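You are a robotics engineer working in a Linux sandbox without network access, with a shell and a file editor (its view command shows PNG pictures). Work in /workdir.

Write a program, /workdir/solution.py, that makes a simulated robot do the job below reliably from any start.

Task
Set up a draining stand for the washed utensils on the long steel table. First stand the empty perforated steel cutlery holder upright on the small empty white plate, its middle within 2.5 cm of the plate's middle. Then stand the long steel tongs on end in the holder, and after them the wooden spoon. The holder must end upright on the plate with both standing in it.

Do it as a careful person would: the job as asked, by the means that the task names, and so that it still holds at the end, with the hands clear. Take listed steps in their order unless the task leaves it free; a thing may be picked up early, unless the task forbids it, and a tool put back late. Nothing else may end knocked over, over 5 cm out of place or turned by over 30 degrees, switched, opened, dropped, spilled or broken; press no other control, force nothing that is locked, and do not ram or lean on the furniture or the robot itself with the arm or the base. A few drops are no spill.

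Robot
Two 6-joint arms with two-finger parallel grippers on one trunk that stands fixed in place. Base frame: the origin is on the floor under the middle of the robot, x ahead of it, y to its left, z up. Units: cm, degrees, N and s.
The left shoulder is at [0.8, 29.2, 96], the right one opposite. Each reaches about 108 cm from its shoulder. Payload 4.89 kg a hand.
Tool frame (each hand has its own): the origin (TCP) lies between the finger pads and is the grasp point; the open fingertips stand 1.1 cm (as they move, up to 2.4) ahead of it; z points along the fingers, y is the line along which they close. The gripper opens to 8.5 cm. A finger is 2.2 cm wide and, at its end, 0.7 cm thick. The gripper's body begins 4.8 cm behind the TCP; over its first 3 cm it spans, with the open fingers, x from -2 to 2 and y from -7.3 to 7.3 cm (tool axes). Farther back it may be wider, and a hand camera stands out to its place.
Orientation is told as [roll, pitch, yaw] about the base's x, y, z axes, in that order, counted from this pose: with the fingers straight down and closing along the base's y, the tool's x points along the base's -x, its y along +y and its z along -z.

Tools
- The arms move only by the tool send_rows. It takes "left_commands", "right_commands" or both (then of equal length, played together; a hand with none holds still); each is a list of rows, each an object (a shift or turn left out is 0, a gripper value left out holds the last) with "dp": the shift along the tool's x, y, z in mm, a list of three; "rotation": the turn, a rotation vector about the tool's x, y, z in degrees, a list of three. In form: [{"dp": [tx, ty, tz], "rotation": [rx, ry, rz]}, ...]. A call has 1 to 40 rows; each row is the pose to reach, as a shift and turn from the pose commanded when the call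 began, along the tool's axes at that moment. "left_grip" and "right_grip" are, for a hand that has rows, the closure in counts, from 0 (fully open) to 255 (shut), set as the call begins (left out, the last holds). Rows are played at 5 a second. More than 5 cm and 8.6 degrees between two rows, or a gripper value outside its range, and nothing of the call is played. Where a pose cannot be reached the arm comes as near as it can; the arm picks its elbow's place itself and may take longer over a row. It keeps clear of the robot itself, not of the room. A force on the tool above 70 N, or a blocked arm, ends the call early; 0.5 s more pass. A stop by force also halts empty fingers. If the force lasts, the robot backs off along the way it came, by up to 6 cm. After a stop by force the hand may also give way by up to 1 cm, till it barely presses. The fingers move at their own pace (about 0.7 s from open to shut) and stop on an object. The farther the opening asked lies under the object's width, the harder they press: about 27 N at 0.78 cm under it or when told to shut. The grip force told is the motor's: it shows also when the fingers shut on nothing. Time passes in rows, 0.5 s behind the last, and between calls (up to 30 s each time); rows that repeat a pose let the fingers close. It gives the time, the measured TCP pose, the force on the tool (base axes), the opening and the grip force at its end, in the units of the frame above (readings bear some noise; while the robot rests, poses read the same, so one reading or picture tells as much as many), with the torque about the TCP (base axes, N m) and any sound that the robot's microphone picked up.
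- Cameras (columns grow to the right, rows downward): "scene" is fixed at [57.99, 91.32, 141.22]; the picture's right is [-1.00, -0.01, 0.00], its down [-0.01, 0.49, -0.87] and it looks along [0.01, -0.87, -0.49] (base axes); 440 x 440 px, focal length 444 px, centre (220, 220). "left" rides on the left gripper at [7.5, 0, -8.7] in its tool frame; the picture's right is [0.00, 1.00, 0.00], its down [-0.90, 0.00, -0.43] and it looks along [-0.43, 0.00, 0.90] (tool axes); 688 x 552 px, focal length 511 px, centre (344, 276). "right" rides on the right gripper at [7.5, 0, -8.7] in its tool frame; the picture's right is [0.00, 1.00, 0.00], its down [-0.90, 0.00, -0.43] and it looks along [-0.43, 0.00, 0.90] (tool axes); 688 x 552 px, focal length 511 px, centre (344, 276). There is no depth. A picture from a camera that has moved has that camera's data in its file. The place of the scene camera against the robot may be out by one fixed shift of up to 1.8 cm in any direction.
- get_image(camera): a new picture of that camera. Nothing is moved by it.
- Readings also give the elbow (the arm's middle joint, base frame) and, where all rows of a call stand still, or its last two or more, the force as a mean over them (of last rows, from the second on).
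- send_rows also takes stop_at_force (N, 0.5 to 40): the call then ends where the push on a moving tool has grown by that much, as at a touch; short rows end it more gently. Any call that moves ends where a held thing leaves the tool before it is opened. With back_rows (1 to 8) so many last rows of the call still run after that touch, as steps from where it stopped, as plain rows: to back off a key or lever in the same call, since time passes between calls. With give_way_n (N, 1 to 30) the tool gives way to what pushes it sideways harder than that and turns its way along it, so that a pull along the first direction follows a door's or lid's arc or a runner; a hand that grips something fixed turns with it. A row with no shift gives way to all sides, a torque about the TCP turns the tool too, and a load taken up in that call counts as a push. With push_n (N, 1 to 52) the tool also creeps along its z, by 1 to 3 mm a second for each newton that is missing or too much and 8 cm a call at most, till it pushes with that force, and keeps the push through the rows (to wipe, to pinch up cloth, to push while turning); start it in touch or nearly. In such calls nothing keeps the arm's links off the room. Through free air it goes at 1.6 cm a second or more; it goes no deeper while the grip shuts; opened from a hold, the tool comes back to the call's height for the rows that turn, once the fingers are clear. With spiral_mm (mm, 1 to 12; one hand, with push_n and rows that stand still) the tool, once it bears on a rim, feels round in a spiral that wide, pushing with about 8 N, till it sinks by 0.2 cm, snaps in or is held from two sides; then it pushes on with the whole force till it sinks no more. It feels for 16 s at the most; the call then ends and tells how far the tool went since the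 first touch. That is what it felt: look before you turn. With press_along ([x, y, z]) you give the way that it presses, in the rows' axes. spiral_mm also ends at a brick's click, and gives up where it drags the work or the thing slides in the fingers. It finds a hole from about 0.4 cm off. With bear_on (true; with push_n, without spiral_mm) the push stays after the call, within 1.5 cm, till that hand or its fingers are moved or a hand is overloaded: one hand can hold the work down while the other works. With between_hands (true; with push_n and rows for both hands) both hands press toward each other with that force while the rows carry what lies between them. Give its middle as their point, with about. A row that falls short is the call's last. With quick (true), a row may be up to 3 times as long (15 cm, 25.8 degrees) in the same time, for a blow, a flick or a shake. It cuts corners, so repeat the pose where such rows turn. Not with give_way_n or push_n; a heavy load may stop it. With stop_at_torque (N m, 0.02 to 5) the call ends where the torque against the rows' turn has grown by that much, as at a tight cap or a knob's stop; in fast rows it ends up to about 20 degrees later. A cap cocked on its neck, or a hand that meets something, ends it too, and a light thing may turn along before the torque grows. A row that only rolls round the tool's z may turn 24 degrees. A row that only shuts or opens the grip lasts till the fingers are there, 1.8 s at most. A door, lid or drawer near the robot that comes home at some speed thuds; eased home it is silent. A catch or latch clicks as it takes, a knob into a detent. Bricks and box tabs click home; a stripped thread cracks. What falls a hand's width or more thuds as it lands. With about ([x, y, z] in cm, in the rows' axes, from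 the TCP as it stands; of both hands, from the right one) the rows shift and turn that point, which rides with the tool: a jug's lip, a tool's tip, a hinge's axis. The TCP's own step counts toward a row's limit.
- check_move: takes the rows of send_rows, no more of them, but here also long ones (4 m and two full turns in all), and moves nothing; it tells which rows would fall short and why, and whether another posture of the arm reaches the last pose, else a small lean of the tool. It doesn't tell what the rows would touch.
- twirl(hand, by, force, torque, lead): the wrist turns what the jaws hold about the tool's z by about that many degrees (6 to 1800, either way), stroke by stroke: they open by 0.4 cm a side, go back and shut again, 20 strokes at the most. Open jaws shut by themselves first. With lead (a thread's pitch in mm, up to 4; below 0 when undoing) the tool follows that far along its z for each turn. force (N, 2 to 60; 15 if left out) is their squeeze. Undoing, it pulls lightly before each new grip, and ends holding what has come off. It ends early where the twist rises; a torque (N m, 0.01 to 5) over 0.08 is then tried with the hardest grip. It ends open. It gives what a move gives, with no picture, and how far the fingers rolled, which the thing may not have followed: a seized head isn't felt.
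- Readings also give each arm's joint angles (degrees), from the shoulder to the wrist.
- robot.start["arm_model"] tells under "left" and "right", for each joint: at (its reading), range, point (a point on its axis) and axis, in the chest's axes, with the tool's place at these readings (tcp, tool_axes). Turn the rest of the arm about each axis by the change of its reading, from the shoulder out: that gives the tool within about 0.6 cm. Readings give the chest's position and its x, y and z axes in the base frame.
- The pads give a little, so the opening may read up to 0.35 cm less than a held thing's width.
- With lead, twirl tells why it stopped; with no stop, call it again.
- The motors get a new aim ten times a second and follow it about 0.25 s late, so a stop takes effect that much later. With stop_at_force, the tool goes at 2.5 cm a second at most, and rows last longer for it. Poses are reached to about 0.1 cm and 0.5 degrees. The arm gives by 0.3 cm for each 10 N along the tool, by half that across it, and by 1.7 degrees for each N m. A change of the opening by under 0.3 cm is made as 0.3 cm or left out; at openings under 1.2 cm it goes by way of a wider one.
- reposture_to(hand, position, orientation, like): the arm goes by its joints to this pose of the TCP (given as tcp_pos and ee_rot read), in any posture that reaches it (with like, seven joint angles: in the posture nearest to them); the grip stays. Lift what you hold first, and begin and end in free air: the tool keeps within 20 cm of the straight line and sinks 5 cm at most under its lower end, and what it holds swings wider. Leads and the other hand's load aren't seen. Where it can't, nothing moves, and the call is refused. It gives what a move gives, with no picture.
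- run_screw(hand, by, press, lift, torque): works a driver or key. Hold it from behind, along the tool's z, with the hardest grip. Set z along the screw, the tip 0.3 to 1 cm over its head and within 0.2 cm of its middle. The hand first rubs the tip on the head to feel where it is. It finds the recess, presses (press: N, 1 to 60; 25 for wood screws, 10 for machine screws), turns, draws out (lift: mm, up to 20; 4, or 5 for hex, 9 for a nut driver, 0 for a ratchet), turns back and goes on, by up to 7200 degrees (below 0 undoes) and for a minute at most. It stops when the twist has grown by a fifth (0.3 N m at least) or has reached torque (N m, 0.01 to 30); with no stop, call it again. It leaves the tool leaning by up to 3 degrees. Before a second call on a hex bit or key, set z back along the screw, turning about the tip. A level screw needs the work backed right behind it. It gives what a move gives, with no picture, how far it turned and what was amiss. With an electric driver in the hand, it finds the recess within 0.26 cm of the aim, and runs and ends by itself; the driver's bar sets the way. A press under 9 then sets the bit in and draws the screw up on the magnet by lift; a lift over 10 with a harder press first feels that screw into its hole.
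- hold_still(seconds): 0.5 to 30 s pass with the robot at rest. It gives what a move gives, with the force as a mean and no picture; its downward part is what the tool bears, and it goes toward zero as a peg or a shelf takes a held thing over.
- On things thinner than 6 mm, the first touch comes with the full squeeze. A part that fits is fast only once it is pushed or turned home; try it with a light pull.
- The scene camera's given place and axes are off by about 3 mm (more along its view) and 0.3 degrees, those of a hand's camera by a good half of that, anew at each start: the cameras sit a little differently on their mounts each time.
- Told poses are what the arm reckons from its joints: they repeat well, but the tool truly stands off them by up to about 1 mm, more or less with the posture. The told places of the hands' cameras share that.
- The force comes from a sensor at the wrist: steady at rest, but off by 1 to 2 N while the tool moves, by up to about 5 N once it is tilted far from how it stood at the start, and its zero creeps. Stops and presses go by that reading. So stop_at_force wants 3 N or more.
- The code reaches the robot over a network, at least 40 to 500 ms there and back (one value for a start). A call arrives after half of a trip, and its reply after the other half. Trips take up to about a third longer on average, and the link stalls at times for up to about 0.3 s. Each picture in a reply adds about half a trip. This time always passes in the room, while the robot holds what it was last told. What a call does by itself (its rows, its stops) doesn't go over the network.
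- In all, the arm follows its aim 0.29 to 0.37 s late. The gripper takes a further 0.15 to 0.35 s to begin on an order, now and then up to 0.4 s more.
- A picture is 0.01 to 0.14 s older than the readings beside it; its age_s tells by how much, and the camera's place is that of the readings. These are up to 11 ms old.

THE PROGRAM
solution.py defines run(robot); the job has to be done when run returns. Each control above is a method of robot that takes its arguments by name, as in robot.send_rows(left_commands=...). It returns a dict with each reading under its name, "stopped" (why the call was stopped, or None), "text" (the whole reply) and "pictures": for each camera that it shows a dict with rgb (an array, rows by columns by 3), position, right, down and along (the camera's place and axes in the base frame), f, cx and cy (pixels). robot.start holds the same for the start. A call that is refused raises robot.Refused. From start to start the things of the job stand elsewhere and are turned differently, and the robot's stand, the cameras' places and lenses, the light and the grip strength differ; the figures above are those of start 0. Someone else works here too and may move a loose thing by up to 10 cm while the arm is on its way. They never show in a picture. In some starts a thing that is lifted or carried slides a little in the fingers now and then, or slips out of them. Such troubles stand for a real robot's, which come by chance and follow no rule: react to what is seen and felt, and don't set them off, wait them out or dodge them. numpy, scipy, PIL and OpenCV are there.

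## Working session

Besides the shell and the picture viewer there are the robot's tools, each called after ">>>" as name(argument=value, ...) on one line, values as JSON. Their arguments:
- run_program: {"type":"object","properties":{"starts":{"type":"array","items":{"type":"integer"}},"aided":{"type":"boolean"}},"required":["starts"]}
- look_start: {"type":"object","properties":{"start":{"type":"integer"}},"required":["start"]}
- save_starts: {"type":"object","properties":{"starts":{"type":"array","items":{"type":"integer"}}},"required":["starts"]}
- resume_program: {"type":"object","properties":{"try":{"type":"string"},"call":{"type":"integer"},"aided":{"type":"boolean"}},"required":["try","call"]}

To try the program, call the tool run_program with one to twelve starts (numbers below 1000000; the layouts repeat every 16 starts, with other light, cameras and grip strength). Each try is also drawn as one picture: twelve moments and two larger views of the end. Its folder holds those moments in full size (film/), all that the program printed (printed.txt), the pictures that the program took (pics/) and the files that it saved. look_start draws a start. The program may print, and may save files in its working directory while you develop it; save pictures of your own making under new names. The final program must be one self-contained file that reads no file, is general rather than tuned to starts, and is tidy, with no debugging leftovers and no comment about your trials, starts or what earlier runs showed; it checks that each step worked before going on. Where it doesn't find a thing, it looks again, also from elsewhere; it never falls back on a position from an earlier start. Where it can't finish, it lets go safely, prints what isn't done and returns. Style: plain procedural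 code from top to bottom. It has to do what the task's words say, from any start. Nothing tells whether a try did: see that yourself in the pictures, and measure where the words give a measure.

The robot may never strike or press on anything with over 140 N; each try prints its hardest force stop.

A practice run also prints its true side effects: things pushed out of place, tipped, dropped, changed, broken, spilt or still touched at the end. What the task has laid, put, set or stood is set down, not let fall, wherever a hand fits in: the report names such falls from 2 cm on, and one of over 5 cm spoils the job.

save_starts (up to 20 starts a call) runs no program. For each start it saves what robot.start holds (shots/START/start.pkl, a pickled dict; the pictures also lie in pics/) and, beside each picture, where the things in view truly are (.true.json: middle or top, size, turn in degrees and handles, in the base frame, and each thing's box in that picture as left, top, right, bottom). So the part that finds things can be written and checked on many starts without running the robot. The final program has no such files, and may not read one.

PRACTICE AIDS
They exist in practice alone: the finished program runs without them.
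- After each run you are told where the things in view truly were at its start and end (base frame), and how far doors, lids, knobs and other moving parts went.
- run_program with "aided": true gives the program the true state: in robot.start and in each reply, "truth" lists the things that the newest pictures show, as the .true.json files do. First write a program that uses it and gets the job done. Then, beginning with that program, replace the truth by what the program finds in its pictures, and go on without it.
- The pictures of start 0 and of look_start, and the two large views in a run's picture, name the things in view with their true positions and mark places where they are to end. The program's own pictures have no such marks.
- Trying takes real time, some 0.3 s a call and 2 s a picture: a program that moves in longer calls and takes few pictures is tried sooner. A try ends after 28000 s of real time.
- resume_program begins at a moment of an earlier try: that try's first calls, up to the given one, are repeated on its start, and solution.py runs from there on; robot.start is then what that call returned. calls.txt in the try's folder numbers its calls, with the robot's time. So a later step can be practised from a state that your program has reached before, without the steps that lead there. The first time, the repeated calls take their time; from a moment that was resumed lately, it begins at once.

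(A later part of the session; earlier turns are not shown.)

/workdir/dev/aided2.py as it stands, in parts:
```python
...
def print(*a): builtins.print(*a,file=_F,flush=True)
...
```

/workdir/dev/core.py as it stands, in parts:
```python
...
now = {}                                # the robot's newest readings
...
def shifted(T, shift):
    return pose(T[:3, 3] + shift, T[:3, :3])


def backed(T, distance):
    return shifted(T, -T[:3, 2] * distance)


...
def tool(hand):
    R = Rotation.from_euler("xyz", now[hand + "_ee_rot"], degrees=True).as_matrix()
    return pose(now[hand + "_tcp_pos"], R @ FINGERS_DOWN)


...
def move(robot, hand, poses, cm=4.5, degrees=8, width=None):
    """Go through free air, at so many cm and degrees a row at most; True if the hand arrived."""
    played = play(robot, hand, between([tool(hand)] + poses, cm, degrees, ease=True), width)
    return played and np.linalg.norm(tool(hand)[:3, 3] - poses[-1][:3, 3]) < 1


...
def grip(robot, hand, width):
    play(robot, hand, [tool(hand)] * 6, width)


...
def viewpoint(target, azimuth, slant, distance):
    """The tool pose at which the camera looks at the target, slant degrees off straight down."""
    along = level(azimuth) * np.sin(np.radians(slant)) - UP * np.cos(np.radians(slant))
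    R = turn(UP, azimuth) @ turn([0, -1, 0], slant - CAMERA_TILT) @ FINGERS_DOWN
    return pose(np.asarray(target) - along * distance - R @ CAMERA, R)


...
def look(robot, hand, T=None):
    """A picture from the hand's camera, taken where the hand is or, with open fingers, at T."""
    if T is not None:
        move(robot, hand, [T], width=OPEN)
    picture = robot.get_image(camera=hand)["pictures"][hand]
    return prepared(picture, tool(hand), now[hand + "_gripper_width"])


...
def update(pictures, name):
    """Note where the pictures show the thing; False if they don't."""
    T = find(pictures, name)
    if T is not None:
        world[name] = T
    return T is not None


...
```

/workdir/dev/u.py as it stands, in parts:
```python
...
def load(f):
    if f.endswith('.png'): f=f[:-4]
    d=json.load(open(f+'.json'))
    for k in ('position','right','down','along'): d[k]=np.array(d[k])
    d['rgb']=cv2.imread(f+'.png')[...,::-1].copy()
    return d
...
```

```bash
cd /workdir; cat dev/diag.py; cat dev/harness.py; ls runs/015_start32 runs/015_start32/film; grep -v "^  pic" runs/015_start32/out.txt | cut -c1-200 | head -80
```

```text
def run(robot):
    now.update(robot.start)
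    look(robot,"left",viewpoint([75,-42,93],-85,72,42))
    T=tool("right")
    def rep(k):
        r=robot.get_image(camera="left")
        print(k,now["time"],now["right_tcp_pos"],now["right_contact_force"],[(t["centre"],t["yaw"]) for t in r["truth"] if t["name"] in("griddle turner","long tongs")])
    move(robot,"right",[shifted(T,[0.3,0,0.2]),shifted(T,[0,0,2.2]),shifted(T,[-7,0,2.2]),shifted(T,[-7,0,0.3])],cm=0.8); rep("front")
    for k in range(1,10):
        move(robot,"right",[shifted(T,[-5.5+0.55*k,0,0.3])],cm=0.4); rep("push")


# ================= practice harness (not part of the final program)
import builtins, pickle, time, traceback
_F=open('out.txt','w'); LOG=[]; TRUTH={}
def log(*a): builtins.print(*a,file=_F,flush=True)
np.set_printoptions(precision=2,suppress=True,linewidth=200)
NAMES={'plate':'side plate','holder':'cutlery holder','tongs':'long tongs','spoon':'wooden spoon'}
def _tr(name):
    t=TRUTH.get(NAMES[name]); return t and (t['centre'],t.get('yaw'),t.get('tilt'),t.get('foot_top_z'))
def _short(v):
    if isinstance(v,np.ndarray) and v.shape==(4,4): return f'<{v[:3,3]} x{v[:3,0]}>'
    if isinstance(v,np.ndarray): return str(v) if v.size<8 else f'arr{v.shape}'
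    if isinstance(v,dict): return 'pic'
    if isinstance(v,(list,tuple)): return '['+','.join(_short(k) for k in v[:6])+']'
    if isinstance(v,float): return '%.2f'%v
    return str(v) if isinstance(v,(str,int,bool,np.bool_,type(None))) else ''
def _wrap(fn,args=True):
    f=globals()[fn]
    def g(*a,**k):
        t=time.process_time(); r=f(*a,**k)
        names=[x for x in a if isinstance(x,str)]
        log(f"  {fn}{names} -> {_short(r)} cpu {time.process_time()-t:.1f}",*[_tr(n) for n in names if n in NAMES and fn in('fit','stands_in_holder','put_in','reach_down')])
        return r
    globals()[fn]=g
for fn in 'fit plan_drag plan_pick plan_stand reach_down pick_holder carry_holder locate put_in stands_in_holder reachable lay_back survey inspect'.split(): _wrap(fn)
_play=play
def play(robot,hand,poses,width=None,**o):
    r=_play(robot,hand,poses,width,**o)
    for t in now.get('truth') or []: TRUTH[t['name']]=t
    E=np.linalg.inv(poses[-1])@tool(hand); e=np.linalg.norm(E[:3,3])
    log(f"t={now['time']} {hand[0]} {now[hand+'_tcp_pos']} {now[hand+'_ee_rot']} w {now[hand+'_gripper_width']} F {now[hand+'_contact_force']}",o or '',('ERR %.1f q %s'%(e,now[hand+'_joint angles'])) if e>0.4 and r else '',('STOP '+now['stopped'][:70]) if now['stopped'] else '',[l for l in now['text'].split('\n') if 'sound' in l or 'thud' in l] or '')
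    return r
def look(robot,hand,T=None):
    import sys
    if T is not None: move(robot,hand,[T],width=OPEN)
    r=robot.get_image(camera=hand); p=r['pictures'][hand]
    for t in r.get('truth') or []: TRUTH[t['name']]=t
    f=sys._getframe(1); tag=f.f_code.co_name if f.f_code.co_name[0]!='<' else f.f_back.f_code.co_name
    LOG.append(dict(tag=tag,cam=hand,truth=r.get('truth'),pic=dict(p),tools={h:tool(h) for h in SIDE},widths={h:now[h+'_gripper_width'] for h in SIDE},world={k:v for k,v in world.items() if k!='clutter'}))
    log('  pic',len(LOG)-1,tag,hand)
    return prepared(p,tool(hand),now[hand+'_gripper_width'])
_run=run
def run(robot):
    try: _run(robot)
    except Exception: log(traceback.format_exc()); raise
    finally:
        for l in LOG: l['pic']['rgb']=cv2.imencode('.png',l['pic']['rgb'])[1]
        pickle.dump(LOG,open('log.pkl','wb')); pickle.dump(world,open('world.pkl','wb'))
        log('END',[(n,_tr(n)) for n in NAMES])
runs/015_start32:
calls.txt
film
film.png
log.pkl
out.txt
pics
printed.txt
solution.py
world.pkl

runs/015_start32/film:
00_0s.png
01_20s.png
02_46s.png
03_64s.png
04_86s.png
05_107s.png
06_135s.png
07_161s.png
08_195s.png
09_230s.png
10_273s.png
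11_312s.png
t=2.3 r [59.68, -9.97, 127.89] [-0.1, -2.4, 0.0] w 8.51 F [-0.3, -0.1, 0.2]    
t=3.5 r [62.58, -12.05, 127.92] [0.0, -2.5, 0.0] w 8.51 F [-0.2, 0.3, 0.3]    
t=4.9 r [61.17, -5.99, 127.8] [0.0, -2.9, -0.1] w 8.51 F [-0.1, -0.2, 0.0]    
t=6.3 r [54.7, -8.0, 127.84] [0.2, -3.0, -0.1] w 8.51 F [0.1, 0.0, 0.1]    
t=7.7 r [57.7, -15.99, 127.83] [0.0, -2.2, 0.0] w 8.51 F [-0.2, 0.6, 0.4]    
t=14.4 r [60.46, -45.09, 127.98] [0.1, -2.7, 0.0] w 8.51 F [0.6, 0.3, 0.2]    
t=15.7 r [63.38, -46.86, 127.81] [0.1, -2.7, 0.0] w 8.51 F [0.0, 0.7, -0.1]    
t=17.2 r [61.93, -41.03, 127.84] [-0.5, -2.5, 0.1] w 8.51 F [0.2, 0.0, -0.2]    
t=18.6 r [55.44, -42.99, 127.81] [0.1, -2.8, 0.0] w 8.51 F [0.5, 0.5, 0.4]    
t=20.0 r [58.4, -51.02, 127.9] [0.1, -2.4, 0.0] w 8.51 F [0.0, 0.6, 0.0]    
t=26.0 l [60.43, 27.99, 127.82] [-0.2, -2.3, 0.0] w 8.51 F [-0.4, 0.3, -0.2]    
t=27.2 l [63.33, 25.99, 127.93] [0.2, -3.0, 0.0] w 8.51 F [0.0, -0.3, 0.0]    
t=28.6 l [61.99, 31.97, 127.77] [-0.2, -2.3, 0.0] w 8.51 F [0.4, -0.3, -0.5]    
t=30.0 l [55.4, 30.02, 127.9] [0.2, -3.0, 0.0] w 8.51 F [0.5, 0.2, -0.3]    
t=31.4 l [58.35, 22.0, 127.78] [0.0, -2.2, 0.0] w 8.51 F [0.3, 0.7, -0.2]    
  fit['plate'] -> [<[75.35 -4.91 86.75] x[1. 0. 0.]>,arr(8,)] cpu 0.9 ([75.6, -5.1, 85.9], 14.0, 0, [85.0, 86.8])
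  fit['holder'] -> [<[81.85 16.36 98.3 ] x[1. 0. 0.]>,[0.49 0.58 0.6  0.54]] cpu 0.9 ([82.0, 16.2, 91.8], 72.0, 0, [85.0, 98.5])
  fit['tongs'] -> [<[ 67.41 -26.68  85.8 ] x[ 0.22 -0.97  0.  ]>,[0.4  0.49 0.47 0.47 0.49 0.47]] cpu 1.2 ([69.4, -42.7, 86.3], -77.0, 0, [85.0, 87.6])
  fit['spoon'] -> [<[70.94 48.12 85.8 ] x[-0. -1.  0.]>,[0.63 0.58 0.66 0.65 0.64]] cpu 0.9 ([71.0, 30.8, 85.8], -90.0, 0, [85.0, 86.6])
  survey[] -> [] cpu 19.6
t=46.0 r [66.31, -19.31, 122.07] [0.3, -14.7, 65.1] w 8.51 F [0.5, 0.1, 0.3]    
  reachable['left'] -> True cpu 0.0
t=48.5 l [83.5, 21.44, 119.19] [-4.5, -24.9, -16.9] w 4.52 F [0.3, 0.1, 0.1]    
t=50.0 l [83.42, 21.52, 112.02] [-4.5, -25.0, -16.9] w 4.52 F [0.6, -0.1, 0.4]    
  fit['holder'] -> [<[82.19 16.19 98.3 ] x[1. 0. 0.]>,[0.61]] cpu 0.0 ([82.0, 16.2, 91.8], 72.0, 0, [85.0, 98.5])
t=51.8 l [83.47, 21.28, 102.12] [-5.1, -24.8, -16.2] w 4.52 F [0.1, -0.3, 0.0]    
  fit['holder'] -> [<[81.93 16.36 98.3 ] x[1. 0. 0.]>,[0.51]] cpu 0.0 ([82.0, 16.2, 91.8], 72.0, 0, [85.0, 98.5])
t=55.2 l [83.45, 21.53, 97.06] [-4.5, -24.8, -16.9] w 4.52 F [0.9, -0.2, 0.8] {'stop_at_force': 4}   
  fit['holder'] -> [<[82.45 15.84 98.3 ] x[1. 0. 0.]>,[0.37]] cpu 0.0 ([82.0, 16.2, 91.8], 72.0, 0, [85.0, 98.5])
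  reach_down['left', 'holder'] -> True cpu 0.2 ([82.0, 16.2, 91.8], 72.0, 0, [85.0, 98.5])
t=58.1 l [83.46, 21.53, 97.1] [-4.3, -25.0, -17.0] w 0.87 F [0.9, 0.1, 0.2]    
t=60.2 l [83.48, 21.51, 100.52] [-4.4, -24.9, -17.0] w 0.87 F [0.8, -0.3, -2.5]    
t=64.2 l [78.24, -0.34, 100.9] [-4.5, -25.1, -32.0] w 0.87 F [0.6, 0.5, -1.8]    
t=66.1 r [57.8, -12.21, 122.03] [-0.2, -14.8, 34.8] w 8.51 F [0.4, 0.0, 0.2]    
t=68.1 r [66.39, -19.27, 121.9] [0.2, -14.7, 65.1] w 8.51 F [0.6, 0.1, 0.6]    
  fit['plate'] -> [<[75.34 -5.25 86.75] x[1. 0. 0.]>,[0.45 0.48]] cpu 0.2 ([75.6, -5.1, 85.9], 14.0, 0, [85.0, 86.8])
  fit['holder'] -> [<[ 75.67  -4.66 102.17] x[ 0.89 -0.46  0.05]>,[0.49 0.44]] cpu 0.2 ([75.7, -4.6, 95.6], 56.0, 1, [88.7, 102.4])
t=70.0 l [78.32, -1.24, 100.74] [-3.3, -22.4, -39.0] w 0.87 F [0.3, -0.2, -2.0]    
t=71.9 r [57.81, -12.51, 121.99] [-0.2, -14.8, 35.0] w 8.51 F [0.6, 0.4, 0.1]    
t=73.9 r [66.26, -19.65, 121.97] [0.2, -14.6, 65.1] w 8.51 F [0.4, 0.6, 0.3]    
  fit['plate'] -> [<[75.31 -5.25 86.75] x[1. 0. 0.]>,[0.42 0.42]] cpu 0.1 ([75.6, -5.1, 85.9], 14.0, 0, [85.0, 86.8])
  fit['holder'] -> [<[ 75.36  -5.2  102.01] x[ 0.81 -0.59 -0.03]>,[0.49 0.42]] cpu 0.2 ([75.2, -4.9, 95.4], 49.0, 3, [88.4, 102.4])
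t=75.7 l [78.14, -1.23, 100.5] [-6.0, -24.2, -36.4] w 0.87 F [0.5, 0.1, -2.0]    
t=77.6 r [57.76, -12.55, 121.97] [0.1, -14.6, 35.1] w 8.51 F [0.5, 0.2, 0.0]    
t=79.6 r [66.27, -19.6, 122.04] [0.1, -14.6, 64.9] w 8.51 F [-0.1, 0.5, 0.6]    
  fit['plate'] -> [<[75.32 -5.26 86.75] x[1. 0. 0.]>,[0.43 0.44]] cpu 0.2 ([75.6, -5.1, 85.9], 14.0, 0, [85.0, 86.8])
  fit['holder'] -> [<[ 75.33  -5.2  101.97] x[ 0.81 -0.59 -0.02]>,[0.46 0.42]] cpu 0.2 ([75.1, -5.3, 95.4], 51.0, 2, [88.3, 102.4])
t=86.1 l [78.19, -1.26, 97.78] [-6.1, -24.2, -36.4] w 0.87 F [0.3, 0.2, 0.9] {'stop_at_force': 4}  STOP stopped in row 27 (left hand): the force on the tool changed by as muc 
  carry_holder['left'] -> None cpu 1.6
t=88.6 l [78.19, -1.26, 97.78] [-6.1, -24.2, -36.4] w 3.55 F [0.5, 0.2, 0.6]    
t=90.2 l [78.18, -1.25, 101.79] [-6.1, -24.2, -36.4] w 3.55 F [0.4, 0.0, -0.6]    
t=92.3 l [78.19, -1.23, 120.99] [-6.1, -24.1, -36.4] w 3.55 F [0.6, 0.4, -0.3]    
t=95.0 l [58.0, 19.36, 128.55] [-0.1, -29.7, -54.7] w 8.47 F [1.0, -0.2, -0.2]    
t=96.9 r [58.01, -29.97, 128.53] [0.0, -29.7, 54.9] w 8.51 F [1.3, 0.4, 0.2]    
  fit['plate'] -> [<[75.51 -4.9  86.75] x[1. 0. 0.]>,[0.46 0.34]] cpu 0.2 ([75.6, -5.1, 85.9], 14.0, 0, [85.0, 86.8])
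  fit['holder'] -> [<[74.94 -5.21 99.  ] x[1. 0. 0.]>,[0.48 0.46]] cpu 0.2 ([74.9, -5.3, 92.5], 47.0, 0, [85.7, 99.2])
  inspect[] -> [] cpu 0.6
t=99.2 l [55.11, 32.0, 134.62] [0.1, -44.8, -61.8] w 8.47 F [0.9, -0.5, -0.3]    
t=102.3 r [60.29, -37.76, 123.97] [-0.2, -5.7, 0.0] w 8.51 F [-0.3, 0.1, 0.2]    
t=104.0 r [66.65, -47.86, 126.38] [0.1, 4.6, 0.0] w 8.51 F [-0.2, -0.2, 0.1]    
  fit['tongs'] -> [<[ 67.66 -26.66  85.8 ] x[ 0.22 -0.98  0.  ]>,[0.45 0.52]] cpu 0.2 ([69.4, -42.7, 86.3], -77.0, 0, [85.0, 87.6])
  locate['right', 'tongs'] -> True cpu 1.4
  reachable['right'] -> True cpu 0.0
  plan_pick['right', 'tongs'] -> [<[ 68.81 -45.97  87.92] x[-0.15  0.93  0.34]>,2.40,<[17.37  0.32  8.77] x[-0.93  0.12 -0.34]>,[<[ 68.81 -45.97  89.12] x[-0.15  0.93  0.34]>,<[ 66.99 -42.69  90.47] x
t=110.5 r [64.98, -56.6, 115.71] [10.7, 19.8, -80.8] w 2.39 F [0.7, -0.1, 0.6]    
t=112.8 r [66.87, -51.35, 101.75] [10.7, 19.7, -80.8] w 2.39 F [0.5, -0.5, 0.8]    
  fit['tongs'] -> [<[ 67.96 -27.31  85.8 ] x[ 0.22 -0.97  0.  ]>,[0.57]] cpu 0.1 ([69.4, -42.7, 86.3], -77.0, 0, [85.0, 87.6])
t=114.8 r [68.45, -47.68, 92.57] [10.7, 19.7, -80.8] w 2.39 F [0.9, 0.3, 0.2]    
  fit['tongs'] -> [<[ 71.53 -23.48  85.8 ] x[ 0.18 -0.98  0.  ]>,[0.35]] cpu 0.1 ([73.1, -37.2, 86.3], -85.0, 0, [85.0, 87.6])
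  reach_down['right', 'tongs'] -> False cpu 0.2 ([73.1, -37.2, 86.3], -85.0, 0, [85.0, 87.6])
t=116.9 r [68.44, -47.69, 92.59] [10.7, 19.7, -80.8] w 2.39 F [1.0, -0.2, 0.5]    
t=118.5 r [67.96, -49.14, 96.26] [10.7, 19.7, -80.8] w 2.39 F [0.6, 0.5, -0.1]    
t=121.0 r [64.59, -58.34, 120.39] [10.7, 19.7, -80.8] w 2.39 F [0.5, 0.3, -0.3]    
t=121.9 l [55.06, 31.95, 134.54] [0.0, -44.7, -62.2] w 8.47 F [0.9, 0.1, -0.3]    
t=126.0 r [60.32, -37.72, 123.87] [-0.1, -5.4, 0.0] w 8.51 F [0.5, -0.1, -0.4]    
t=127.8 r [66.62, -47.74, 126.48] [0.0, 4.2, 0.0] w 8.51 F [-0.1, -0.1, -0.1]    
  fit['tongs'] -> [<[ 73.37 -21.19  85.8 ] x[ 0.08 -1.    0.  ]>,[0.51 0.45]] cpu 0.2 ([73.1, -37.2, 86.3], -85.0, 0, [85.0, 87.6])
  locate['right', 'tongs'] -> True cpu 1.1
  plan_pick['right', 'tongs'] -> None cpu 0.8
  reachable['right'] -> True cpu 0.0
```

View /workdir/start0/pics/000_scene.png

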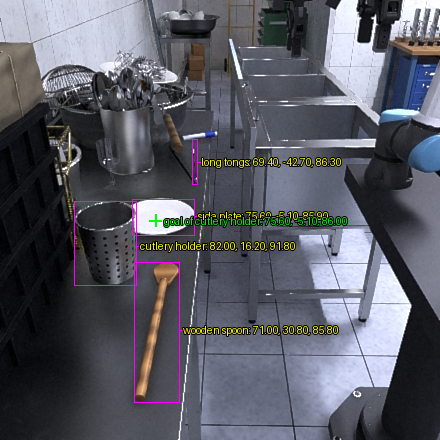

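```bash
cd /workdir/dev; cat > t11.py <<'EOF'
import pickle,glob,os,sys
for d in sorted(glob.glob('../runs/*')):
    f=d+'/log.pkl'
    if not os.path.exists(f): continue
    try: L=pickle.load(open(f,'rb'))
    except Exception as e: continue
    last=None; out=[]; lt=None
    for i,l in enumerate(L):
        tr={t['name']:t for t in l.get('truth') or []}
        if 'long tongs' in tr: lt=tr['long tongs']
        if 'griddle turner' in tr:
            t=tr['griddle turner']; k=(tuple(t['centre']),t.get('yaw'),t.get('tilt'))
            if k!=last: out.append(f"   {i} {l.get('tag')} {k} tongs {lt and (lt['centre'],lt['yaw'])}")
            last=k
    if out: print(os.path.basename(d),len(L)); print('\n'.join(out[:8]))
EOF
python3 t11.py; grep -v "^  pic" ../runs/015_start32/out.txt | cut -c1-200 | sed -n 80,130p
```

```text
002_start0 10
   0 None ((77.2, -44.5, 99.4), -75.0, 9) tongs ([69.4, -42.7, 86.3], -77.0)
004_start0 39
   2 survey ((77.2, -44.5, 99.4), -75.0, 9) tongs ([69.4, -42.7, 86.3], -77.0)
   15 tongs_grip ((77.2, -44.5, 99.4), -74.0, 9) tongs ([74.9, -38.5, 86.3], -88.0)
005_start0 7
   2 survey ((77.2, -44.5, 99.4), -75.0, 9) tongs ([69.4, -42.7, 86.3], -77.0)
005_start1 7
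   2 survey ((82.3, -44.5, 99.4), -75.0, 9) tongs ([74.4, -42.7, 86.3], -77.0)
005_start2 9
   2 survey ((82.2, -44.5, 99.4), -75.0, 9) tongs ([74.4, -42.7, 86.3], -77.0)
005_start3 12
   2 survey ((72.3, -44.5, 99.4), -75.0, 9) tongs ([64.4, -42.7, 86.3], -77.0)
005_start5 9
   2 survey ((72.2, -49.5, 99.4), -75.0, 9) tongs ([64.4, -47.7, 86.3], -77.0)
005_start6 5
   0 survey ((72.2, -49.5, 99.4), -75.0, 9) tongs ([64.4, -47.7, 86.3], -77.0)
006_start1 22
   2 survey ((82.3, -44.5, 99.4), -75.0, 9) tongs ([74.4, -42.7, 86.3], -77.0)
   18 tongs_lift ((82.2, -44.5, 99.4), -74.0, 9) tongs ([74.3, -42.7, 89.4], -77.0)
006_start2 38
   2 survey ((82.2, -44.5, 99.4), -75.0, 9) tongs ([74.4, -42.7, 86.3], -77.0)
   19 tongs_empty ((82.1, -44.7, 98.0), -73.0, 19) tongs ([72.2, -42.7, 110.1], -77.0)
   23 tongs_stood ((81.3, -45.9, 95.8), -74.0, 29) tongs ([84.7, -15.7, 100.6], 20.0)
006_start3 40
   2 survey ((72.3, -44.5, 99.4), -75.0, 9) tongs ([64.4, -42.7, 86.3], -77.0)
   20 tongs_lift ((72.2, -44.5, 99.4), -74.0, 9) tongs ([64.3, -42.7, 89.3], -77.0)
   21 tongs_empty ((72.1, -45.6, 96.6), -73.0, 30) tongs ([62.2, -42.7, 110.2], -77.0)
   26 tongs_stood2 ((71.3, -45.7, 95.8), -74.0, 29) tongs ([78.1, -9.8, 100.6], 29.0)
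006_start6 21
   0 survey ((72.2, -49.5, 99.4), -75.0, 9) tongs ([64.4, -47.7, 86.3], -77.0)
   20 tongs_lost ((72.2, -49.5, 99.4), -74.0, 9) tongs ([65.0, -47.6, 86.3], -75.0)
008_start2 3
   2 tongs_stood ((81.3, -45.9, 95.8), -74.0, 29) tongs ([84.6, -15.9, 101.9], 21.0)
009_start16 16
   0 low ((77.2, -44.5, 99.4), -75.0, 9) tongs ([69.4, -42.7, 86.3], -77.0)
009_start19 16
   8 low ((72.3, -44.5, 99.4), -75.0, 9) tongs ([64.4, -42.7, 86.3], -77.0)
009_start20 16
   8 low ((77.2, -49.5, 99.4), -75.0, 9) tongs ([69.4, -47.7, 86.3], -77.0)
009_start23 16
   0 low ((72.3, -44.5, 99.4), -75.0, 9) tongs ([64.4, -42.7, 86.3], -77.0)
009_start25 16
   8 low ((72.3, -49.5, 99.4), -75.0, 9) tongs ([64.4, -47.7, 86.3], -77.0)
009_start28 16
   8 low ((77.2, -44.5, 99.4), -75.0, 9) tongs ([69.4, -42.7, 86.3], -77.0)
010_start17 15
   10 mid ((82.2, -44.5, 99.4), -75.0, 9) tongs ([74.4, -42.7, 86.3], -77.0)
010_start18 15
   10 mid ((82.3, -44.5, 99.4), -75.0, 9) tongs ([74.4, -42.7, 86.3], -77.0)
010_start21 15
   0 mid ((72.2, -49.5, 99.4), -75.0, 9) tongs ([64.4, -47.7, 86.3], -77.0)
010_start22 15
   0 mid ((72.2, -49.5, 99.4), -75.0, 9) tongs ([64.4, -47.7, 86.3], -77.0)
011_start32 158
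   1 survey ((77.3, -44.5, 99.4), -75.0, 9) tongs ([69.4, -42.7, 86.3], -77.0)
   35 inspect ((77.2, -44.5, 99.4), -74.0, 9) tongs ([66.7, -40.8, 86.3], -85.0)
   46 inspect ((76.4, -45.6, 95.8), -74.0, 29) tongs ([66.4, -40.7, 86.3], -85.0)
012_start32 63
   1 survey ((77.3, -44.5, 99.4), -75.0, 9) tongs ([69.4, -42.7, 86.3], -77.0)
   30 locate ((77.2, -44.5, 99.4), -74.0, 9) tongs ([72.8, -36.0, 86.3], -85.0)
   35 locate ((75.9, -45.1, 96.2), -67.0, 26) tongs ([68.0, -39.1, 86.3], -83.0)
   39 reach_down ((75.9, -45.1, 96.2), -67.0, 25) tongs ([68.1, -39.0, 86.3], -83.0)
   44 reach_down ((76.2, -44.8, 96.2), -68.0, 25) tongs ([68.5, -38.5, 86.3], -84.0)
   48 inspect ((76.8, -44.1, 95.5), -74.0, 27) tongs ([79.2, -5.4, 101.9], 23.0)
015_start32 54
   1 survey ((77.3, -44.5, 99.4), -75.0, 9) tongs ([69.4, -42.7, 86.3], -77.0)
   33 locate ((77.2, -44.5, 99.4), -74.0, 9) tongs ([73.1, -37.2, 86.3], -85.0)
   38 locate ((77.3, -45.2, 95.7), -79.0, 28) tongs ([68.5, -37.2, 86.3], -83.0)
015_start33 42
   5 survey ((82.2, -44.5, 99.4), -75.0, 9) tongs ([74.4, -42.7, 86.3], -77.0)
   33 inspect ((82.2, -44.5, 99.4), -74.0, 9) tongs ([85.0, -1.6, 101.8], 8.0)
015_start34 39
   5 survey ((82.3, -44.5, 99.4), -75.0, 9) tongs ([74.4, -42.7, 86.3], -77.0)
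   28 put_in ((82.2, -44.5, 99.4), -74.0, 9) tongs ([80.1, -16.8, 120.4], -176.0)
  reachable['right'] -> True cpu 0.0
  plan_drag['right', 'tongs'] -> [<[ 73.74 -38.71  87.31] x[-0.64  0.02 -0.77]>,<[ 68.64 -38.66  87.31] x[-0.64 -0.   -0.77]>] cpu 0.1
t=132.8 r [54.55, -37.99, 103.4] [0.0, -49.9, -2.1] w 3.0 F [1.1, 0.0, 0.6]    
t=134.7 r [62.28, -38.23, 96.88] [-0.3, -50.0, -2.4] w 3.0 F [-0.2, 0.8, 0.8]    
  fit['tongs'] -> [<[ 73.34 -21.07  85.8 ] x[ 0.08 -1.    0.  ]>,[0.6]] cpu 0.1 ([73.1, -37.2, 86.3], -85.0, 0, [85.0, 87.6])
t=136.5 r [69.86, -38.54, 90.6] [0.3, -50.0, -2.4] w 3.0 F [0.3, 0.3, 0.6]    
  fit['tongs'] -> [<[ 73.34 -21.05  85.8 ] x[ 0.08 -1.    0.  ]>,[0.49]] cpu 0.1 ([73.1, -37.2, 86.3], -85.0, 0, [85.0, 87.6])
t=139.4 r [72.86, -38.7, 87.95] [0.3, -50.1, -2.4] w 3.0 F [0.4, 0.2, 1.5] {'stop_at_force': 5}   
t=143.6 r [73.56, -38.71, 87.35] [-0.3, -49.9, -1.9] w 3.0 F [0.5, 0.1, 1.9] {'stop_at_force': 4}  STOP stopped in row 18 (right hand): the force on the tool changed by as mu 
t=144.5 r [73.56, -38.68, 87.57] [-0.4, -49.8, -1.8] w 3.0 F [0.2, 0.2, 0.6]    
  fit['tongs'] -> [<[ 73.08 -22.6   85.8 ] x[ 0.09 -1.    0.  ]>,[0.38]] cpu 0.1 ([73.1, -37.2, 86.3], -85.0, 0, [85.0, 87.6])
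  reach_down['right', 'tongs'] -> True cpu 0.3 ([73.1, -37.2, 86.3], -85.0, 0, [85.0, 87.6])
t=148.0 r [68.67, -38.71, 87.58] [-0.2, -50.0, 0.0] w 3.0 F [1.5, -0.1, 3.2] {'stop_at_force': 5}   
t=148.8 r [68.98, -38.66, 87.93] [-0.3, -50.0, 0.1] w 3.0 F [0.7, 0.1, 0.5]    
t=150.3 r [65.93, -38.69, 90.46] [-0.3, -50.0, 0.1] w 3.0 F [0.5, 0.7, 0.3]    
t=152.6 r [49.76, -38.67, 103.97] [-0.3, -50.0, 0.1] w 3.0 F [0.4, 0.3, 0.6]    
t=153.5 l [55.06, 31.97, 134.57] [0.0, -44.7, -62.2] w 8.47 F [0.8, 0.1, 0.6]    
t=156.0 r [60.18, -32.62, 124.0] [0.1, -5.8, 0.0] w 8.51 F [-0.2, -0.2, -0.4]    
t=157.8 r [66.72, -42.68, 126.38] [0.1, 4.2, 0.0] w 8.51 F [-0.4, 0.1, -0.1]    
  fit['tongs'] -> [<[ 68.51 -21.06  85.8 ] x[ 0.11 -0.99  0.  ]>,[0.48 0.54]] cpu 0.3 ([68.5, -37.2, 86.3], -83.0, 0, [85.0, 87.6])
  locate['right', 'tongs'] -> True cpu 2.0
  reachable['right'] -> True cpu 0.0
  plan_pick['right', 'tongs'] -> [<[ 67.27 -40.43  88.03] x[-0.07  0.94  0.33]>,2.40,<[17.37  0.31  8.94] x[-0.93  0.12 -0.34]>,[<[ 67.27 -40.43  89.23] x[-0.07  0.94  0.33]>,<[ 66.77 -42.43  90.58] x
t=165.1 r [59.82, -50.57, 115.33] [15.8, 19.3, -85.3] w 2.43 F [1.0, 0.2, 0.8]    
t=167.4 r [63.54, -45.51, 101.63] [15.6, 19.3, -85.8] w 2.43 F [0.6, 0.0, 1.1]    
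  fit['tongs'] -> [<[ 68.79 -21.01  85.8 ] x[ 0.1  -0.99  0.  ]>,[0.53]] cpu 0.1 ([68.5, -37.2, 86.3], -83.0, 0, [85.0, 87.6])
t=169.4 r [66.2, -42.07, 92.54] [16.1, 19.5, -85.5] w 2.43 F [0.6, 0.0, 1.2]    
  fit['tongs'] -> [<[ 68.34 -20.96  85.8 ] x[ 0.12 -0.99  0.  ]>,[0.55]] cpu 0.1 ([68.5, -37.2, 86.3], -83.0, 0, [85.0, 87.6])
t=172.2 r [67.08, -40.8, 88.98] [15.9, 19.2, -85.2] w 2.43 F [0.6, -0.3, 0.9] {'stop_at_force': 5}   
t=176.5 r [67.29, -40.41, 87.98] [15.8, 19.2, -85.7] w 2.43 F [0.5, 0.1, 1.6] {'stop_at_force': 4}  STOP stopped in row 19 (right hand): the force on the tool changed by as mu 
t=177.4 r [67.31, -40.41, 88.2] [15.9, 19.2, -85.7] w 2.43 F [0.6, -0.3, 0.6]    
  fit['tongs'] -> [<[ 68.48 -20.91  85.8 ] x[ 0.11 -0.99  0.  ]>,[0.51]] cpu 0.1 ([68.5, -37.2, 86.3], -83.0, 0, [85.0, 87.6])
  reach_down['right', 'tongs'] -> True cpu 0.3 ([68.5, -37.2, 86.3], -83.0, 0, [85.0, 87.6])
t=180.1 r [67.32, -40.41, 88.21] [15.8, 19.2, -85.7] w 0.25 F [0.6, 0.0, 0.8]    
t=182.2 r [66.73, -42.42, 90.56] [15.8, 19.1, -85.2] w 0.25 F [0.7, 0.3, -0.2]    
t=187.4 r [66.72, -42.56, 121.0] [16.1, 19.5, -85.7] w 0.25 F [0.4, 0.8, -0.4]    
  reachable['right'] -> True cpu 0.0
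  plan_stand['right', 'tongs'] -> [0.00,[76.76 -4.68 86.  ],[75.9  -4.93 99.  ],[78.4  -4.21 99.  ],16.09] cpu 0.1
t=195.4 r [72.71, -8.6, 123.79] [24.2, -72.5, -6.6] w 0.25 F [1.3, -0.2, 0.1]    
  fit['holder'] -> [<[75.06 -5.28 99.  ] x[1. 0. 0.]>,[0.56]] cpu 0.1 ([74.9, -5.3, 92.5], 47.0, 0, [85.7, 99.2])
  fit['tongs'] -> [<[ 75.93  -5.37 104.78] x[-0.07 -0.    1.  ]>,[0.35]] cpu 0.3 ([74.6, -7.2, 120.8], -166.0, 94, [105.0, 136.6])
t=197.2 r [72.51, -8.51, 121.93] [26.1, -72.1, -8.9] w 0.25 F [1.4, 0.5, 0.4]    
t=206.8 r [77.26, -7.14, 106.86] [17.1, -61.0, -0.8] w 0.25 F [0.5, 0.6, -0.2] {'stop_at_force': 4}   
t=212.2 r [77.31, -7.27, 105.22] [17.2, -61.1, -0.8] w 0.25 F [1.3, 0.2, 1.6] {'stop_at_force': 3}  STOP stopped in row 24 (right hand): the force on the tool changed by as mu 
t=214.4 r [77.31, -7.27, 105.23] [17.1, -61.1, -0.8] w 1.41 F [0.9, 0.4, 1.1]    
t=218.3 r [73.1, -8.63, 107.51] [17.1, -61.1, -0.8] w 1.41 F [1.2, 0.4, 0.7]    
t=220.8 r [62.12, -12.43, 125.53] [17.1, -61.1, -0.8] w 1.41 F [1.2, 0.7, 1.0]    
  put_in['right', 'tongs'] -> True cpu 0.6 ([79.0, -6.0, 101.7], 5.0, 79, [86.0, 117.5])
t=222.6 l [58.22, 19.74, 128.53] [0.1, -29.6, -55.2] w 8.47 F [0.7, 0.4, 0.0]    
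t=225.6 r [58.28, -29.58, 128.65] [-0.3, -29.8, 55.4] w 8.47 F [1.0, 0.7, 0.6]    
  fit['plate'] -> [<[75.53 -4.86 86.75] x[1. 0. 0.]>,[0.44 0.32]] cpu 0.2 ([75.6, -5.1, 85.9], 14.0, 0, [85.0, 86.8])
```

```bash
cd /workdir; sed -n 70,112p runs/015_start33/calls.txt | cut -c1-150; grep -v "^  pic" runs/015_start33/out.txt | cut -c1-170 | sed -n 55,85p; cat runs/015_start32/printed.txt; python3 - <<'EOF'
import pickle
L=pickle.load(open('/workdir/runs/015_start32/log.pkl','rb'))
for t in L[33]['truth']: print(t)
EOF
```

```text
70 109.3 s get_image
71 111.5 s send_rows
72 111.6 s get_image
73 114.5 s send_rows
74 118.9 s send_rows
75 119.8 s send_rows
76 119.9 s get_image
77 122.5 s send_rows
78 125.5 s send_rows
79 130.8 s send_rows
80 130.9 s check_move
81 139.0 s send_rows
82 139.1 s get_image
83 140.7 s send_rows
84 149.5 s send_rows
85 150.4 s send_rows
86 155.8 s send_rows
87 158.1 s send_rows
88 162.0 s send_rows
89 164.6 s send_rows
90 166.3 s send_rows
91 166.3 s get_image
92 169.1 s send_rows
93 169.2 s get_image
94 173.4 s send_rows
95 176.5 s send_rows
96 176.5 s get_image
97 178.3 s send_rows
98 178.4 s get_image
99 180.4 s check_move
100 184.7 s send_rows
101 187.0 s send_rows
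102 187.1 s get_image
103 189.2 s send_rows
104 189.2 s get_image
105 192.1 s send_rows
106 196.5 s send_rows
107 197.5 s send_rows
108 197.5 s get_image
109 200.2 s send_rows
110 202.1 s send_rows
111 207.6 s send_rows
112 208.7 s check_move
t=100.5 r [71.12, -47.85, 126.44] [-0.2, 4.3, -0.1] w 8.53 F [0.1, 0.0, -0.1]    
  fit['tongs'] -> [<[ 72.25 -26.8   85.8 ] x[ 0.22 -0.97  0.  ]>,[0.47 0.48]] cpu 0.2 ([74.4, -42.7, 86.3], -77.0, 0, [85.0, 87.6])
  locate['right', 'tongs'] -> True cpu 1.4
  reachable['right'] -> True cpu 0.0
  plan_pick['right', 'tongs'] -> [<[ 73.52 -46.09  87.92] x[-0.16  0.93  0.34]>,2.40,<[17.37  0.32  8.77] x[-0.93  0.12 -0.34]>,[<[ 73.52 -46.09  89.12] x[-0.16  0.93  0.
t=106.9 r [69.72, -56.77, 115.68] [10.6, 19.6, -80.2] w 2.45 F [0.5, 0.6, 0.7]    
t=109.2 r [71.67, -51.44, 101.85] [10.4, 19.8, -80.7] w 2.45 F [0.2, 0.4, 0.9]    
  fit['tongs'] -> [<[ 72.85 -27.41  85.8 ] x[ 0.23 -0.97  0.  ]>,[0.53]] cpu 0.1 ([74.4, -42.7, 86.3], -77.0, 0, [85.0, 87.6])
t=111.5 r [73.39, -47.8, 92.54] [10.9, 19.7, -80.3] w 2.45 F [0.1, 0.0, 0.7]    
  fit['tongs'] -> [<[ 72.84 -27.65  85.8 ] x[ 0.22 -0.97  0.  ]>,[0.61]] cpu 0.1 ([74.4, -42.7, 86.3], -77.0, 0, [85.0, 87.6])
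t=114.5 r [73.92, -46.42, 88.85] [10.5, 19.4, -80.5] w 2.45 F [0.4, 0.8, 0.9] {'stop_at_force': 5}   
t=118.9 r [74.0, -46.06, 87.82] [10.5, 19.9, -80.5] w 2.45 F [0.3, 0.2, 1.6] {'stop_at_force': 4}  STOP stopped in row 19 (right hand): the force on the tool changed by a
t=119.8 r [74.0, -46.09, 88.02] [10.6, 19.9, -80.5] w 2.45 F [0.2, 0.3, 0.9]    
  fit['tongs'] -> [<[ 72.57 -27.16  85.8 ] x[ 0.23 -0.97  0.  ]>,[0.59]] cpu 0.1 ([74.4, -42.7, 86.3], -77.0, 0, [85.0, 87.6])
  reach_down['right', 'tongs'] -> True cpu 0.3 ([74.4, -42.7, 86.3], -77.0, 0, [85.0, 87.6])
t=122.5 r [74.0, -46.09, 88.02] [10.5, 19.9, -80.4] w 0.25 F [0.2, 0.3, 0.8]    
t=125.5 r [71.6, -42.75, 90.47] [10.5, 19.8, -88.5] w 0.25 F [-0.1, 0.5, -0.4]    
t=130.8 r [71.5, -42.65, 121.03] [10.5, 19.8, -88.5] w 0.25 F [-0.1, 0.4, -0.6]    
  reachable['right'] -> True cpu 0.0
  plan_stand['right', 'tongs'] -> [0.00,[82.57 -0.04 86.  ],[81.71 -0.3  99.  ],[84.19  0.46 99.  ],16.98] cpu 0.0
t=139.0 r [78.89, -3.99, 123.67] [23.7, -72.9, -5.2] w 0.25 F [-0.6, 0.6, 1.0]    
  fit['holder'] -> [<[80.77 -0.3  99.  ] x[1. 0. 0.]>,[0.47]] cpu 0.1 ([80.9, -0.7, 92.5], 66.0, 0, [85.7, 99.2])
  fit['tongs'] -> [<[ 81.84  -0.5  104.7 ] x[-0.08 -0.01  1.  ]>,[0.36]] cpu 0.2 ([80.6, -2.6, 120.7], -168.0, 94, [104.8, 136.5])
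t=140.7 r [78.77, -3.93, 121.92] [23.9, -71.9, -5.8] w 0.25 F [-0.4, 0.1, 0.9]    
t=150.4 r [83.65, -2.54, 106.91] [14.9, -61.0, 3.1] w 0.25 F [-0.7, 0.3, 0.8] {'stop_at_force': 4}   
t=155.8 r [83.55, -2.54, 105.26] [14.5, -61.2, 2.8] w 0.25 F [-0.3, 0.1, 2.4] {'stop_at_force': 3}  STOP stopped in row 24 (right hand): the force on the tool changed by 
t=158.1 r [83.55, -2.54, 105.26] [15.3, -60.8, 2.2] w 1.4 F [-0.6, 0.1, 1.8]    
t=162.0 r [79.39, -3.96, 107.56] [15.3, -60.8, 2.2] w 1.4 F [0.2, 0.3, 1.9]    
t=164.6 r [68.46, -7.93, 125.69] [15.4, -61.0, 2.1] w 1.4 F [-0.2, 0.5, 1.2]    
  put_in['right', 'tongs'] -> True cpu 0.4 ([85.0, -1.6, 101.8], 8.0, 81, [86.0, 117.7])
t=166.3 l [64.03, 23.97, 128.57] [0.2, -29.7, -54.8] w 8.53 F [-0.6, 0.4, -0.6]    
Done. The holder is 0.7 cm off the plate's middle.
{'name': 'cutlery holder', 'centre': [74.9, -5.3, 92.5], 'size': [11.0, 10.8, 13.5], 'yaw': 47.0, 'tilt': 0, 'foot_top_z': [85.7, 99.2]}
{'name': 'side plate', 'centre': [75.6, -5.1, 85.9], 'size': [18.0, 17.7, 1.8], 'yaw': 14.0, 'tilt': 0, 'foot_top_z': [85.0, 86.8]}
{'name': 'long tongs', 'centre': [73.1, -37.2, 86.3], 'size': [31.5, 4.9, 2.6], 'yaw': -85.0, 'tilt': 0, 'foot_top_z': [85.0, 87.6]}
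{'name': 'wooden spoon', 'centre': [71.0, 30.8, 85.8], 'size': [34.4, 5.3, 1.6], 'yaw': -90.0, 'tilt': 0, 'foot_top_z': [85.0, 86.6]}
{'name': 'serving spoon', 'centre': [83.4, -40.7, 100.0], 'size': [28.3, 6.4, 2.1], 'yaw': 119.0, 'tilt': 81, 'foot_top_z': [85.8, 114.2]}
{'name': 'griddle turner', 'centre': [77.2, -44.5, 99.4], 'size': [42.0, 6.0, 2.5], 'yaw': -74.0, 'tilt': 9, 'foot_top_z': [95.4, 103.4]}
{'name': 'serving spoon', 'centre': [85.0, -37.2, 99.3], 'size': [28.3, 6.4, 2.1], 'yaw': 136.0, 'tilt': 101, 'foot_top_z': [85.1, 113.5]}
{'name': 'serving spoon', 'centre': [85.8, -43.4, 99.7], 'size': [28.3, 6.4, 2.1], 'yaw': 92.0, 'tilt': 86, 'foot_top_z': [85.2, 114.3]}
{'name': 'serving spoon', 'centre': [88.7, -34.9, 100.4], 'size': [28.3, 6.4, 2.1], 'yaw': 99.0, 'tilt': 64, 'foot_top_z': [87.0, 113.8]}
{'name': 'serving spoon', 'centre': [88.5, -45.7, 100.0], 'size': [28.3, 6.4, 2.1], 'yaw': -65.0, 'tilt': 83, 'foot_top_z': [85.7, 114.3]}
{'name': 'serving spoon', 'centre': [89.9, -37.5, 98.3], 'size': [28.3, 6.4, 2.1], 'yaw': 75.0, 'tilt': 113, 'foot_top_z': [84.8, 111.7]}
{'name': 'serving spoon', 'centre': [92.2, -44.4, 99.6], 'size': [28.3, 6.4, 2.1], 'yaw': -10.0, 'tilt': 94, 'foot_top_z': [85.3, 114.0]}
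{'name': 'serving spoon', 'centre': [82.8, -56.6, 101.5], 'size': [28.3, 6.4, 2.1], 'yaw': -77.0, 'tilt': 12, 'foot_top_z': [97.7, 105.4]}
{'name': 'serving spoon', 'centre': [94.8, -37.8, 100.0], 'size': [28.3, 6.4, 2.1], 'yaw': -26.0, 'tilt': 83, 'foot_top_z': [85.8, 114.2]}
{'name': 'serving spoon', 'centre': [95.0, -40.8, 100.0], 'size': [28.3, 6.4, 2.1], 'yaw': -29.0, 'tilt': 86, 'foot_top_z': [85.7, 114.3]}
{'name': 'table fork', 'centre': [76.7, -66.5, 97.0], 'size': [18.6, 2.5, 1.5], 'yaw': 103.0, 'tilt': 73, 'foot_top_z': [88.8, 105.2]}
```

```bash
cd /workdir/dev; cat > diag.py <<'EOF'


def run(robot):
    now.update(robot.start)
    look(robot,"left",viewpoint([80,-42,93],-85,72,42))
    T=tool("right")
    def rep(k):
        r=robot.get_image(camera="left")
        print(k,r["time"],[(t["centre"],t["yaw"],t["tilt"]) for t in r["truth"] if t["name"] in("griddle turner","long tongs") or (t["name"]=="serving spoon" and t["tilt"]<30)])
    rep("0")
    for dz,dx in ((0.6,0),(1.2,0),(1.8,0),(2.4,0),(2.4,-1),(2.4,-2),(2.4,-3)):
        move(robot,"right",[shifted(T,[dx,0,dz])],cm=0.8); rep((dz,dx))
        robot.hold_still(seconds=4); rep("  wait")
EOF
cat core.py diag.py > ../solution.py
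```

```text
(no output)
```

>>> resume_program(try="015_start33", call=77, aided=true)

```text
start 33: the program crashed; ended at 128 s after 3 calls; force stops 0; side effects: long tongs is still touched; picture: runs/024_start33/film.png
truly, at the start (base frame, cm): cutlery holder middle [87.5, 19.7, 91.8], turned 87.0 degrees; side plate middle [81.6, -0.3, 85.9], turned 75.0 degrees; long tongs middle [74.4, -42.7, 86.3], turned -77.0 degrees; wooden spoon middle [76.0, 30.8, 85.8], turned -90.0 degrees
truly, at the end (base frame, cm): cutlery holder middle [80.9, -0.7, 92.5], turned 66.0 degrees; side plate middle [81.6, -0.3, 85.9], turned 75.0 degrees; long tongs middle [74.4, -42.7, 86.4], turned -77.0 degrees; wooden spoon middle [76.0, 30.8, 85.8], turned -90.0 degrees; tongs arm middle [79.2, -44.1, 86.9], turned to -0.0 degrees (shut 0.0, open 14.0); griddle turner middle [82.2, -44.5, 99.4], turned -75.0 degrees; table spoon middle [82.5, -63.0, 93.7], turned -82.0 degrees; marker pen middle [73.6, -66.8, 85.9], turned -156.0 degrees; table fork middle [88.9, -58.9, 94.9], turned -105.0 degrees; tall steel pot middle [94.1, -39.9, 95.0], turned -90.0 degrees; serving spoon middle [88.3, -40.7, 100.0], turned 119.0 degrees; table fork middle [81.7, -66.5, 97.0], turned 103.0 degrees; table spoon middle [82.3, -66.0, 94.2], turned -83.0 degrees; serving spoon middle [90.0, -37.3, 99.3], turned 136.0 degrees; table fork middle [84.2, -66.7, 96.4], turned 101.0 degrees; table spoon middle [79.9, -70.0, 97.2], turned 66.0 degrees
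truly, parts that move: tongs arm turns from 0 (shut) to 14 (open) degrees: -0 at the start, -0 to -0 on the way, -0 at the end
Traceback (most recent call last):
  File "solution.py", line 914, in run
    rep("0")
    ~~~^^^^^
  File "solution.py", line 913, in rep
    print(k,r["time"],[(t["centre"],t["yaw"],t["tilt"]) for t in r["truth"] if t["name"] in("griddle turner","long tongs") or (t["name"]=="serving spoon" and t["tilt"]<30)])
            ~^^^^^^^^
KeyError: 'time'
```

```bash
cd /workdir/dev; sed -i 's/print(k,r\["time"\]/print(k,now["time"]/; s/robot.hold_still(seconds=4)/now.update(robot.hold_still(seconds=4))/' diag.py; cat core.py diag.py > ../solution.py
```

```text
(no output)
```

>>> resume_program(try="015_start33", call=77, aided=true)

```text
start 33: the program ran to its end; ended at 170 s after 31 calls; force stops 0; side effects: long tongs is still touched; picture: runs/025_start33/film.png
truly, at the start (base frame, cm): cutlery holder middle [87.5, 19.7, 91.8], turned 87.0 degrees; side plate middle [81.6, -0.3, 85.9], turned 75.0 degrees; long tongs middle [74.4, -42.7, 86.3], turned -77.0 degrees; wooden spoon middle [76.0, 30.8, 85.8], turned -90.0 degrees
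truly, at the end (base frame, cm): cutlery holder middle [80.9, -0.7, 92.5], turned 66.0 degrees; side plate middle [81.6, -0.3, 85.9], turned 75.0 degrees; long tongs middle [71.4, -42.8, 88.7], turned -77.0 degrees; wooden spoon middle [76.0, 30.8, 85.8], turned -90.0 degrees; tongs arm middle [76.2, -44.1, 89.2], turned to -0.0 degrees (shut 0.0, open 14.0); griddle turner middle [82.2, -44.5, 99.4], turned -74.0 degrees; marker pen middle [73.6, -66.8, 85.9], turned -156.0 degrees; table spoon middle [82.5, -63.0, 93.7], turned -82.0 degrees; table fork middle [88.9, -58.9, 94.9], turned -105.0 degrees; serving spoon middle [88.3, -40.7, 100.0], turned 119.0 degrees; table fork middle [81.7, -66.5, 97.0], turned 103.0 degrees; tall steel pot middle [94.1, -39.9, 95.0], turned -90.0 degrees; table spoon middle [82.3, -66.0, 94.2], turned -83.0 degrees; serving spoon middle [90.0, -37.3, 99.3], turned 136.0 degrees; table fork middle [84.2, -66.7, 96.4], turned 101.0 degrees; serving spoon middle [93.7, -34.9, 100.4], turned 99.0 degrees
truly, parts that move: tongs arm turns from 0 (shut) to 14 (open) degrees: -0 at the start, -0 to -0 on the way, -0 at the end
0 127.5 [([74.4, -42.7, 86.4], -77.0, 9), ([82.2, -44.5, 99.4], -75.0, 9)]
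(0.6, 0) 128.8 [([74.4, -42.7, 86.9], -77.0, 9), ([82.2, -44.5, 99.4], -75.0, 9)]
  wait 133.5 [([74.4, -42.7, 86.9], -77.0, 9), ([82.2, -44.5, 99.4], -75.0, 9)]
(1.2, 0) 134.8 [([74.4, -42.7, 87.6], -77.0, 9), ([82.2, -44.5, 99.4], -75.0, 9)]
  wait 139.5 [([74.4, -42.7, 87.6], -77.0, 9), ([82.2, -44.5, 99.4], -74.0, 9)]
(1.8, 0) 140.7 [([74.4, -42.8, 88.2], -77.0, 9), ([82.2, -44.5, 99.4], -74.0, 9)]
  wait 145.4 [([74.4, -42.8, 88.2], -77.0, 9), ([82.2, -44.5, 99.4], -74.0, 9)]
(2.4, 0) 146.6 [([74.5, -42.7, 88.8], -77.0, 9), ([82.2, -44.5, 99.4], -74.0, 9), ([87.8, -56.7, 101.5], -77.0, 12)]
  wait 151.3 [([74.5, -42.7, 88.8], -77.0, 9), ([82.2, -44.5, 99.4], -74.0, 9), ([87.8, -56.7, 101.5], -77.0, 12)]
(2.4, -1) 152.8 [([73.4, -42.7, 88.8], -77.0, 9), ([82.2, -44.5, 99.4], -74.0, 9)]
  wait 157.5 [([73.4, -42.7, 88.8], -77.0, 10), ([82.2, -44.5, 99.4], -74.0, 9)]
(2.4, -2) 158.7 [([72.4, -42.8, 88.7], -77.0, 9), ([82.2, -44.5, 99.4], -74.0, 9)]
  wait 163.5 [([72.4, -42.7, 88.7], -77.0, 9), ([82.2, -44.5, 99.4], -74.0, 9)]
(2.4, -3) 164.7 [([71.4, -42.8, 88.8], -77.0, 9), ([82.2, -44.5, 99.4], -74.0, 9)]
  wait 169.4 [([71.4, -42.8, 88.7], -77.0, 9), ([82.2, -44.5, 99.4], -74.0, 9)]
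```

```bash
cd /workdir/dev; cat > diag.py <<'EOF'


def run(robot):
    now.update(robot.start)
    look(robot,"left",viewpoint([80,-42,93],-85,72,42))
    T=tool("right")
    def rep(k):
        r=robot.get_image(camera="left")
        print(k,now["time"],[(t["centre"],t["yaw"],t["tilt"]) for t in r["truth"] if t["name"] in("griddle turner","long tongs")])
    def wait(s): now.update(robot.hold_still(seconds=s)); rep("  wait")
    for k in range(4):
        move(robot,"right",[shifted(T,[0,0,2.2])],cm=0.8); rep("up"); wait(5)
        move(robot,"right",[T],cm=0.8); rep("down"); grip(robot,"right",2.4); wait(3)
        if k>0:
            move(robot,"right",[backed(T,8 if k==1 else 30)],cm=2); wait(15)
            move(robot,"right",[T],cm=2)
        grip(robot,"right",0); rep("grip")
    move(robot,"right",[shifted(T,[0,0,2.2])],cm=0.8); rep("up"); wait(5)
EOF
cat core.py diag.py > ../solution.py
```

```text
(no output)
```

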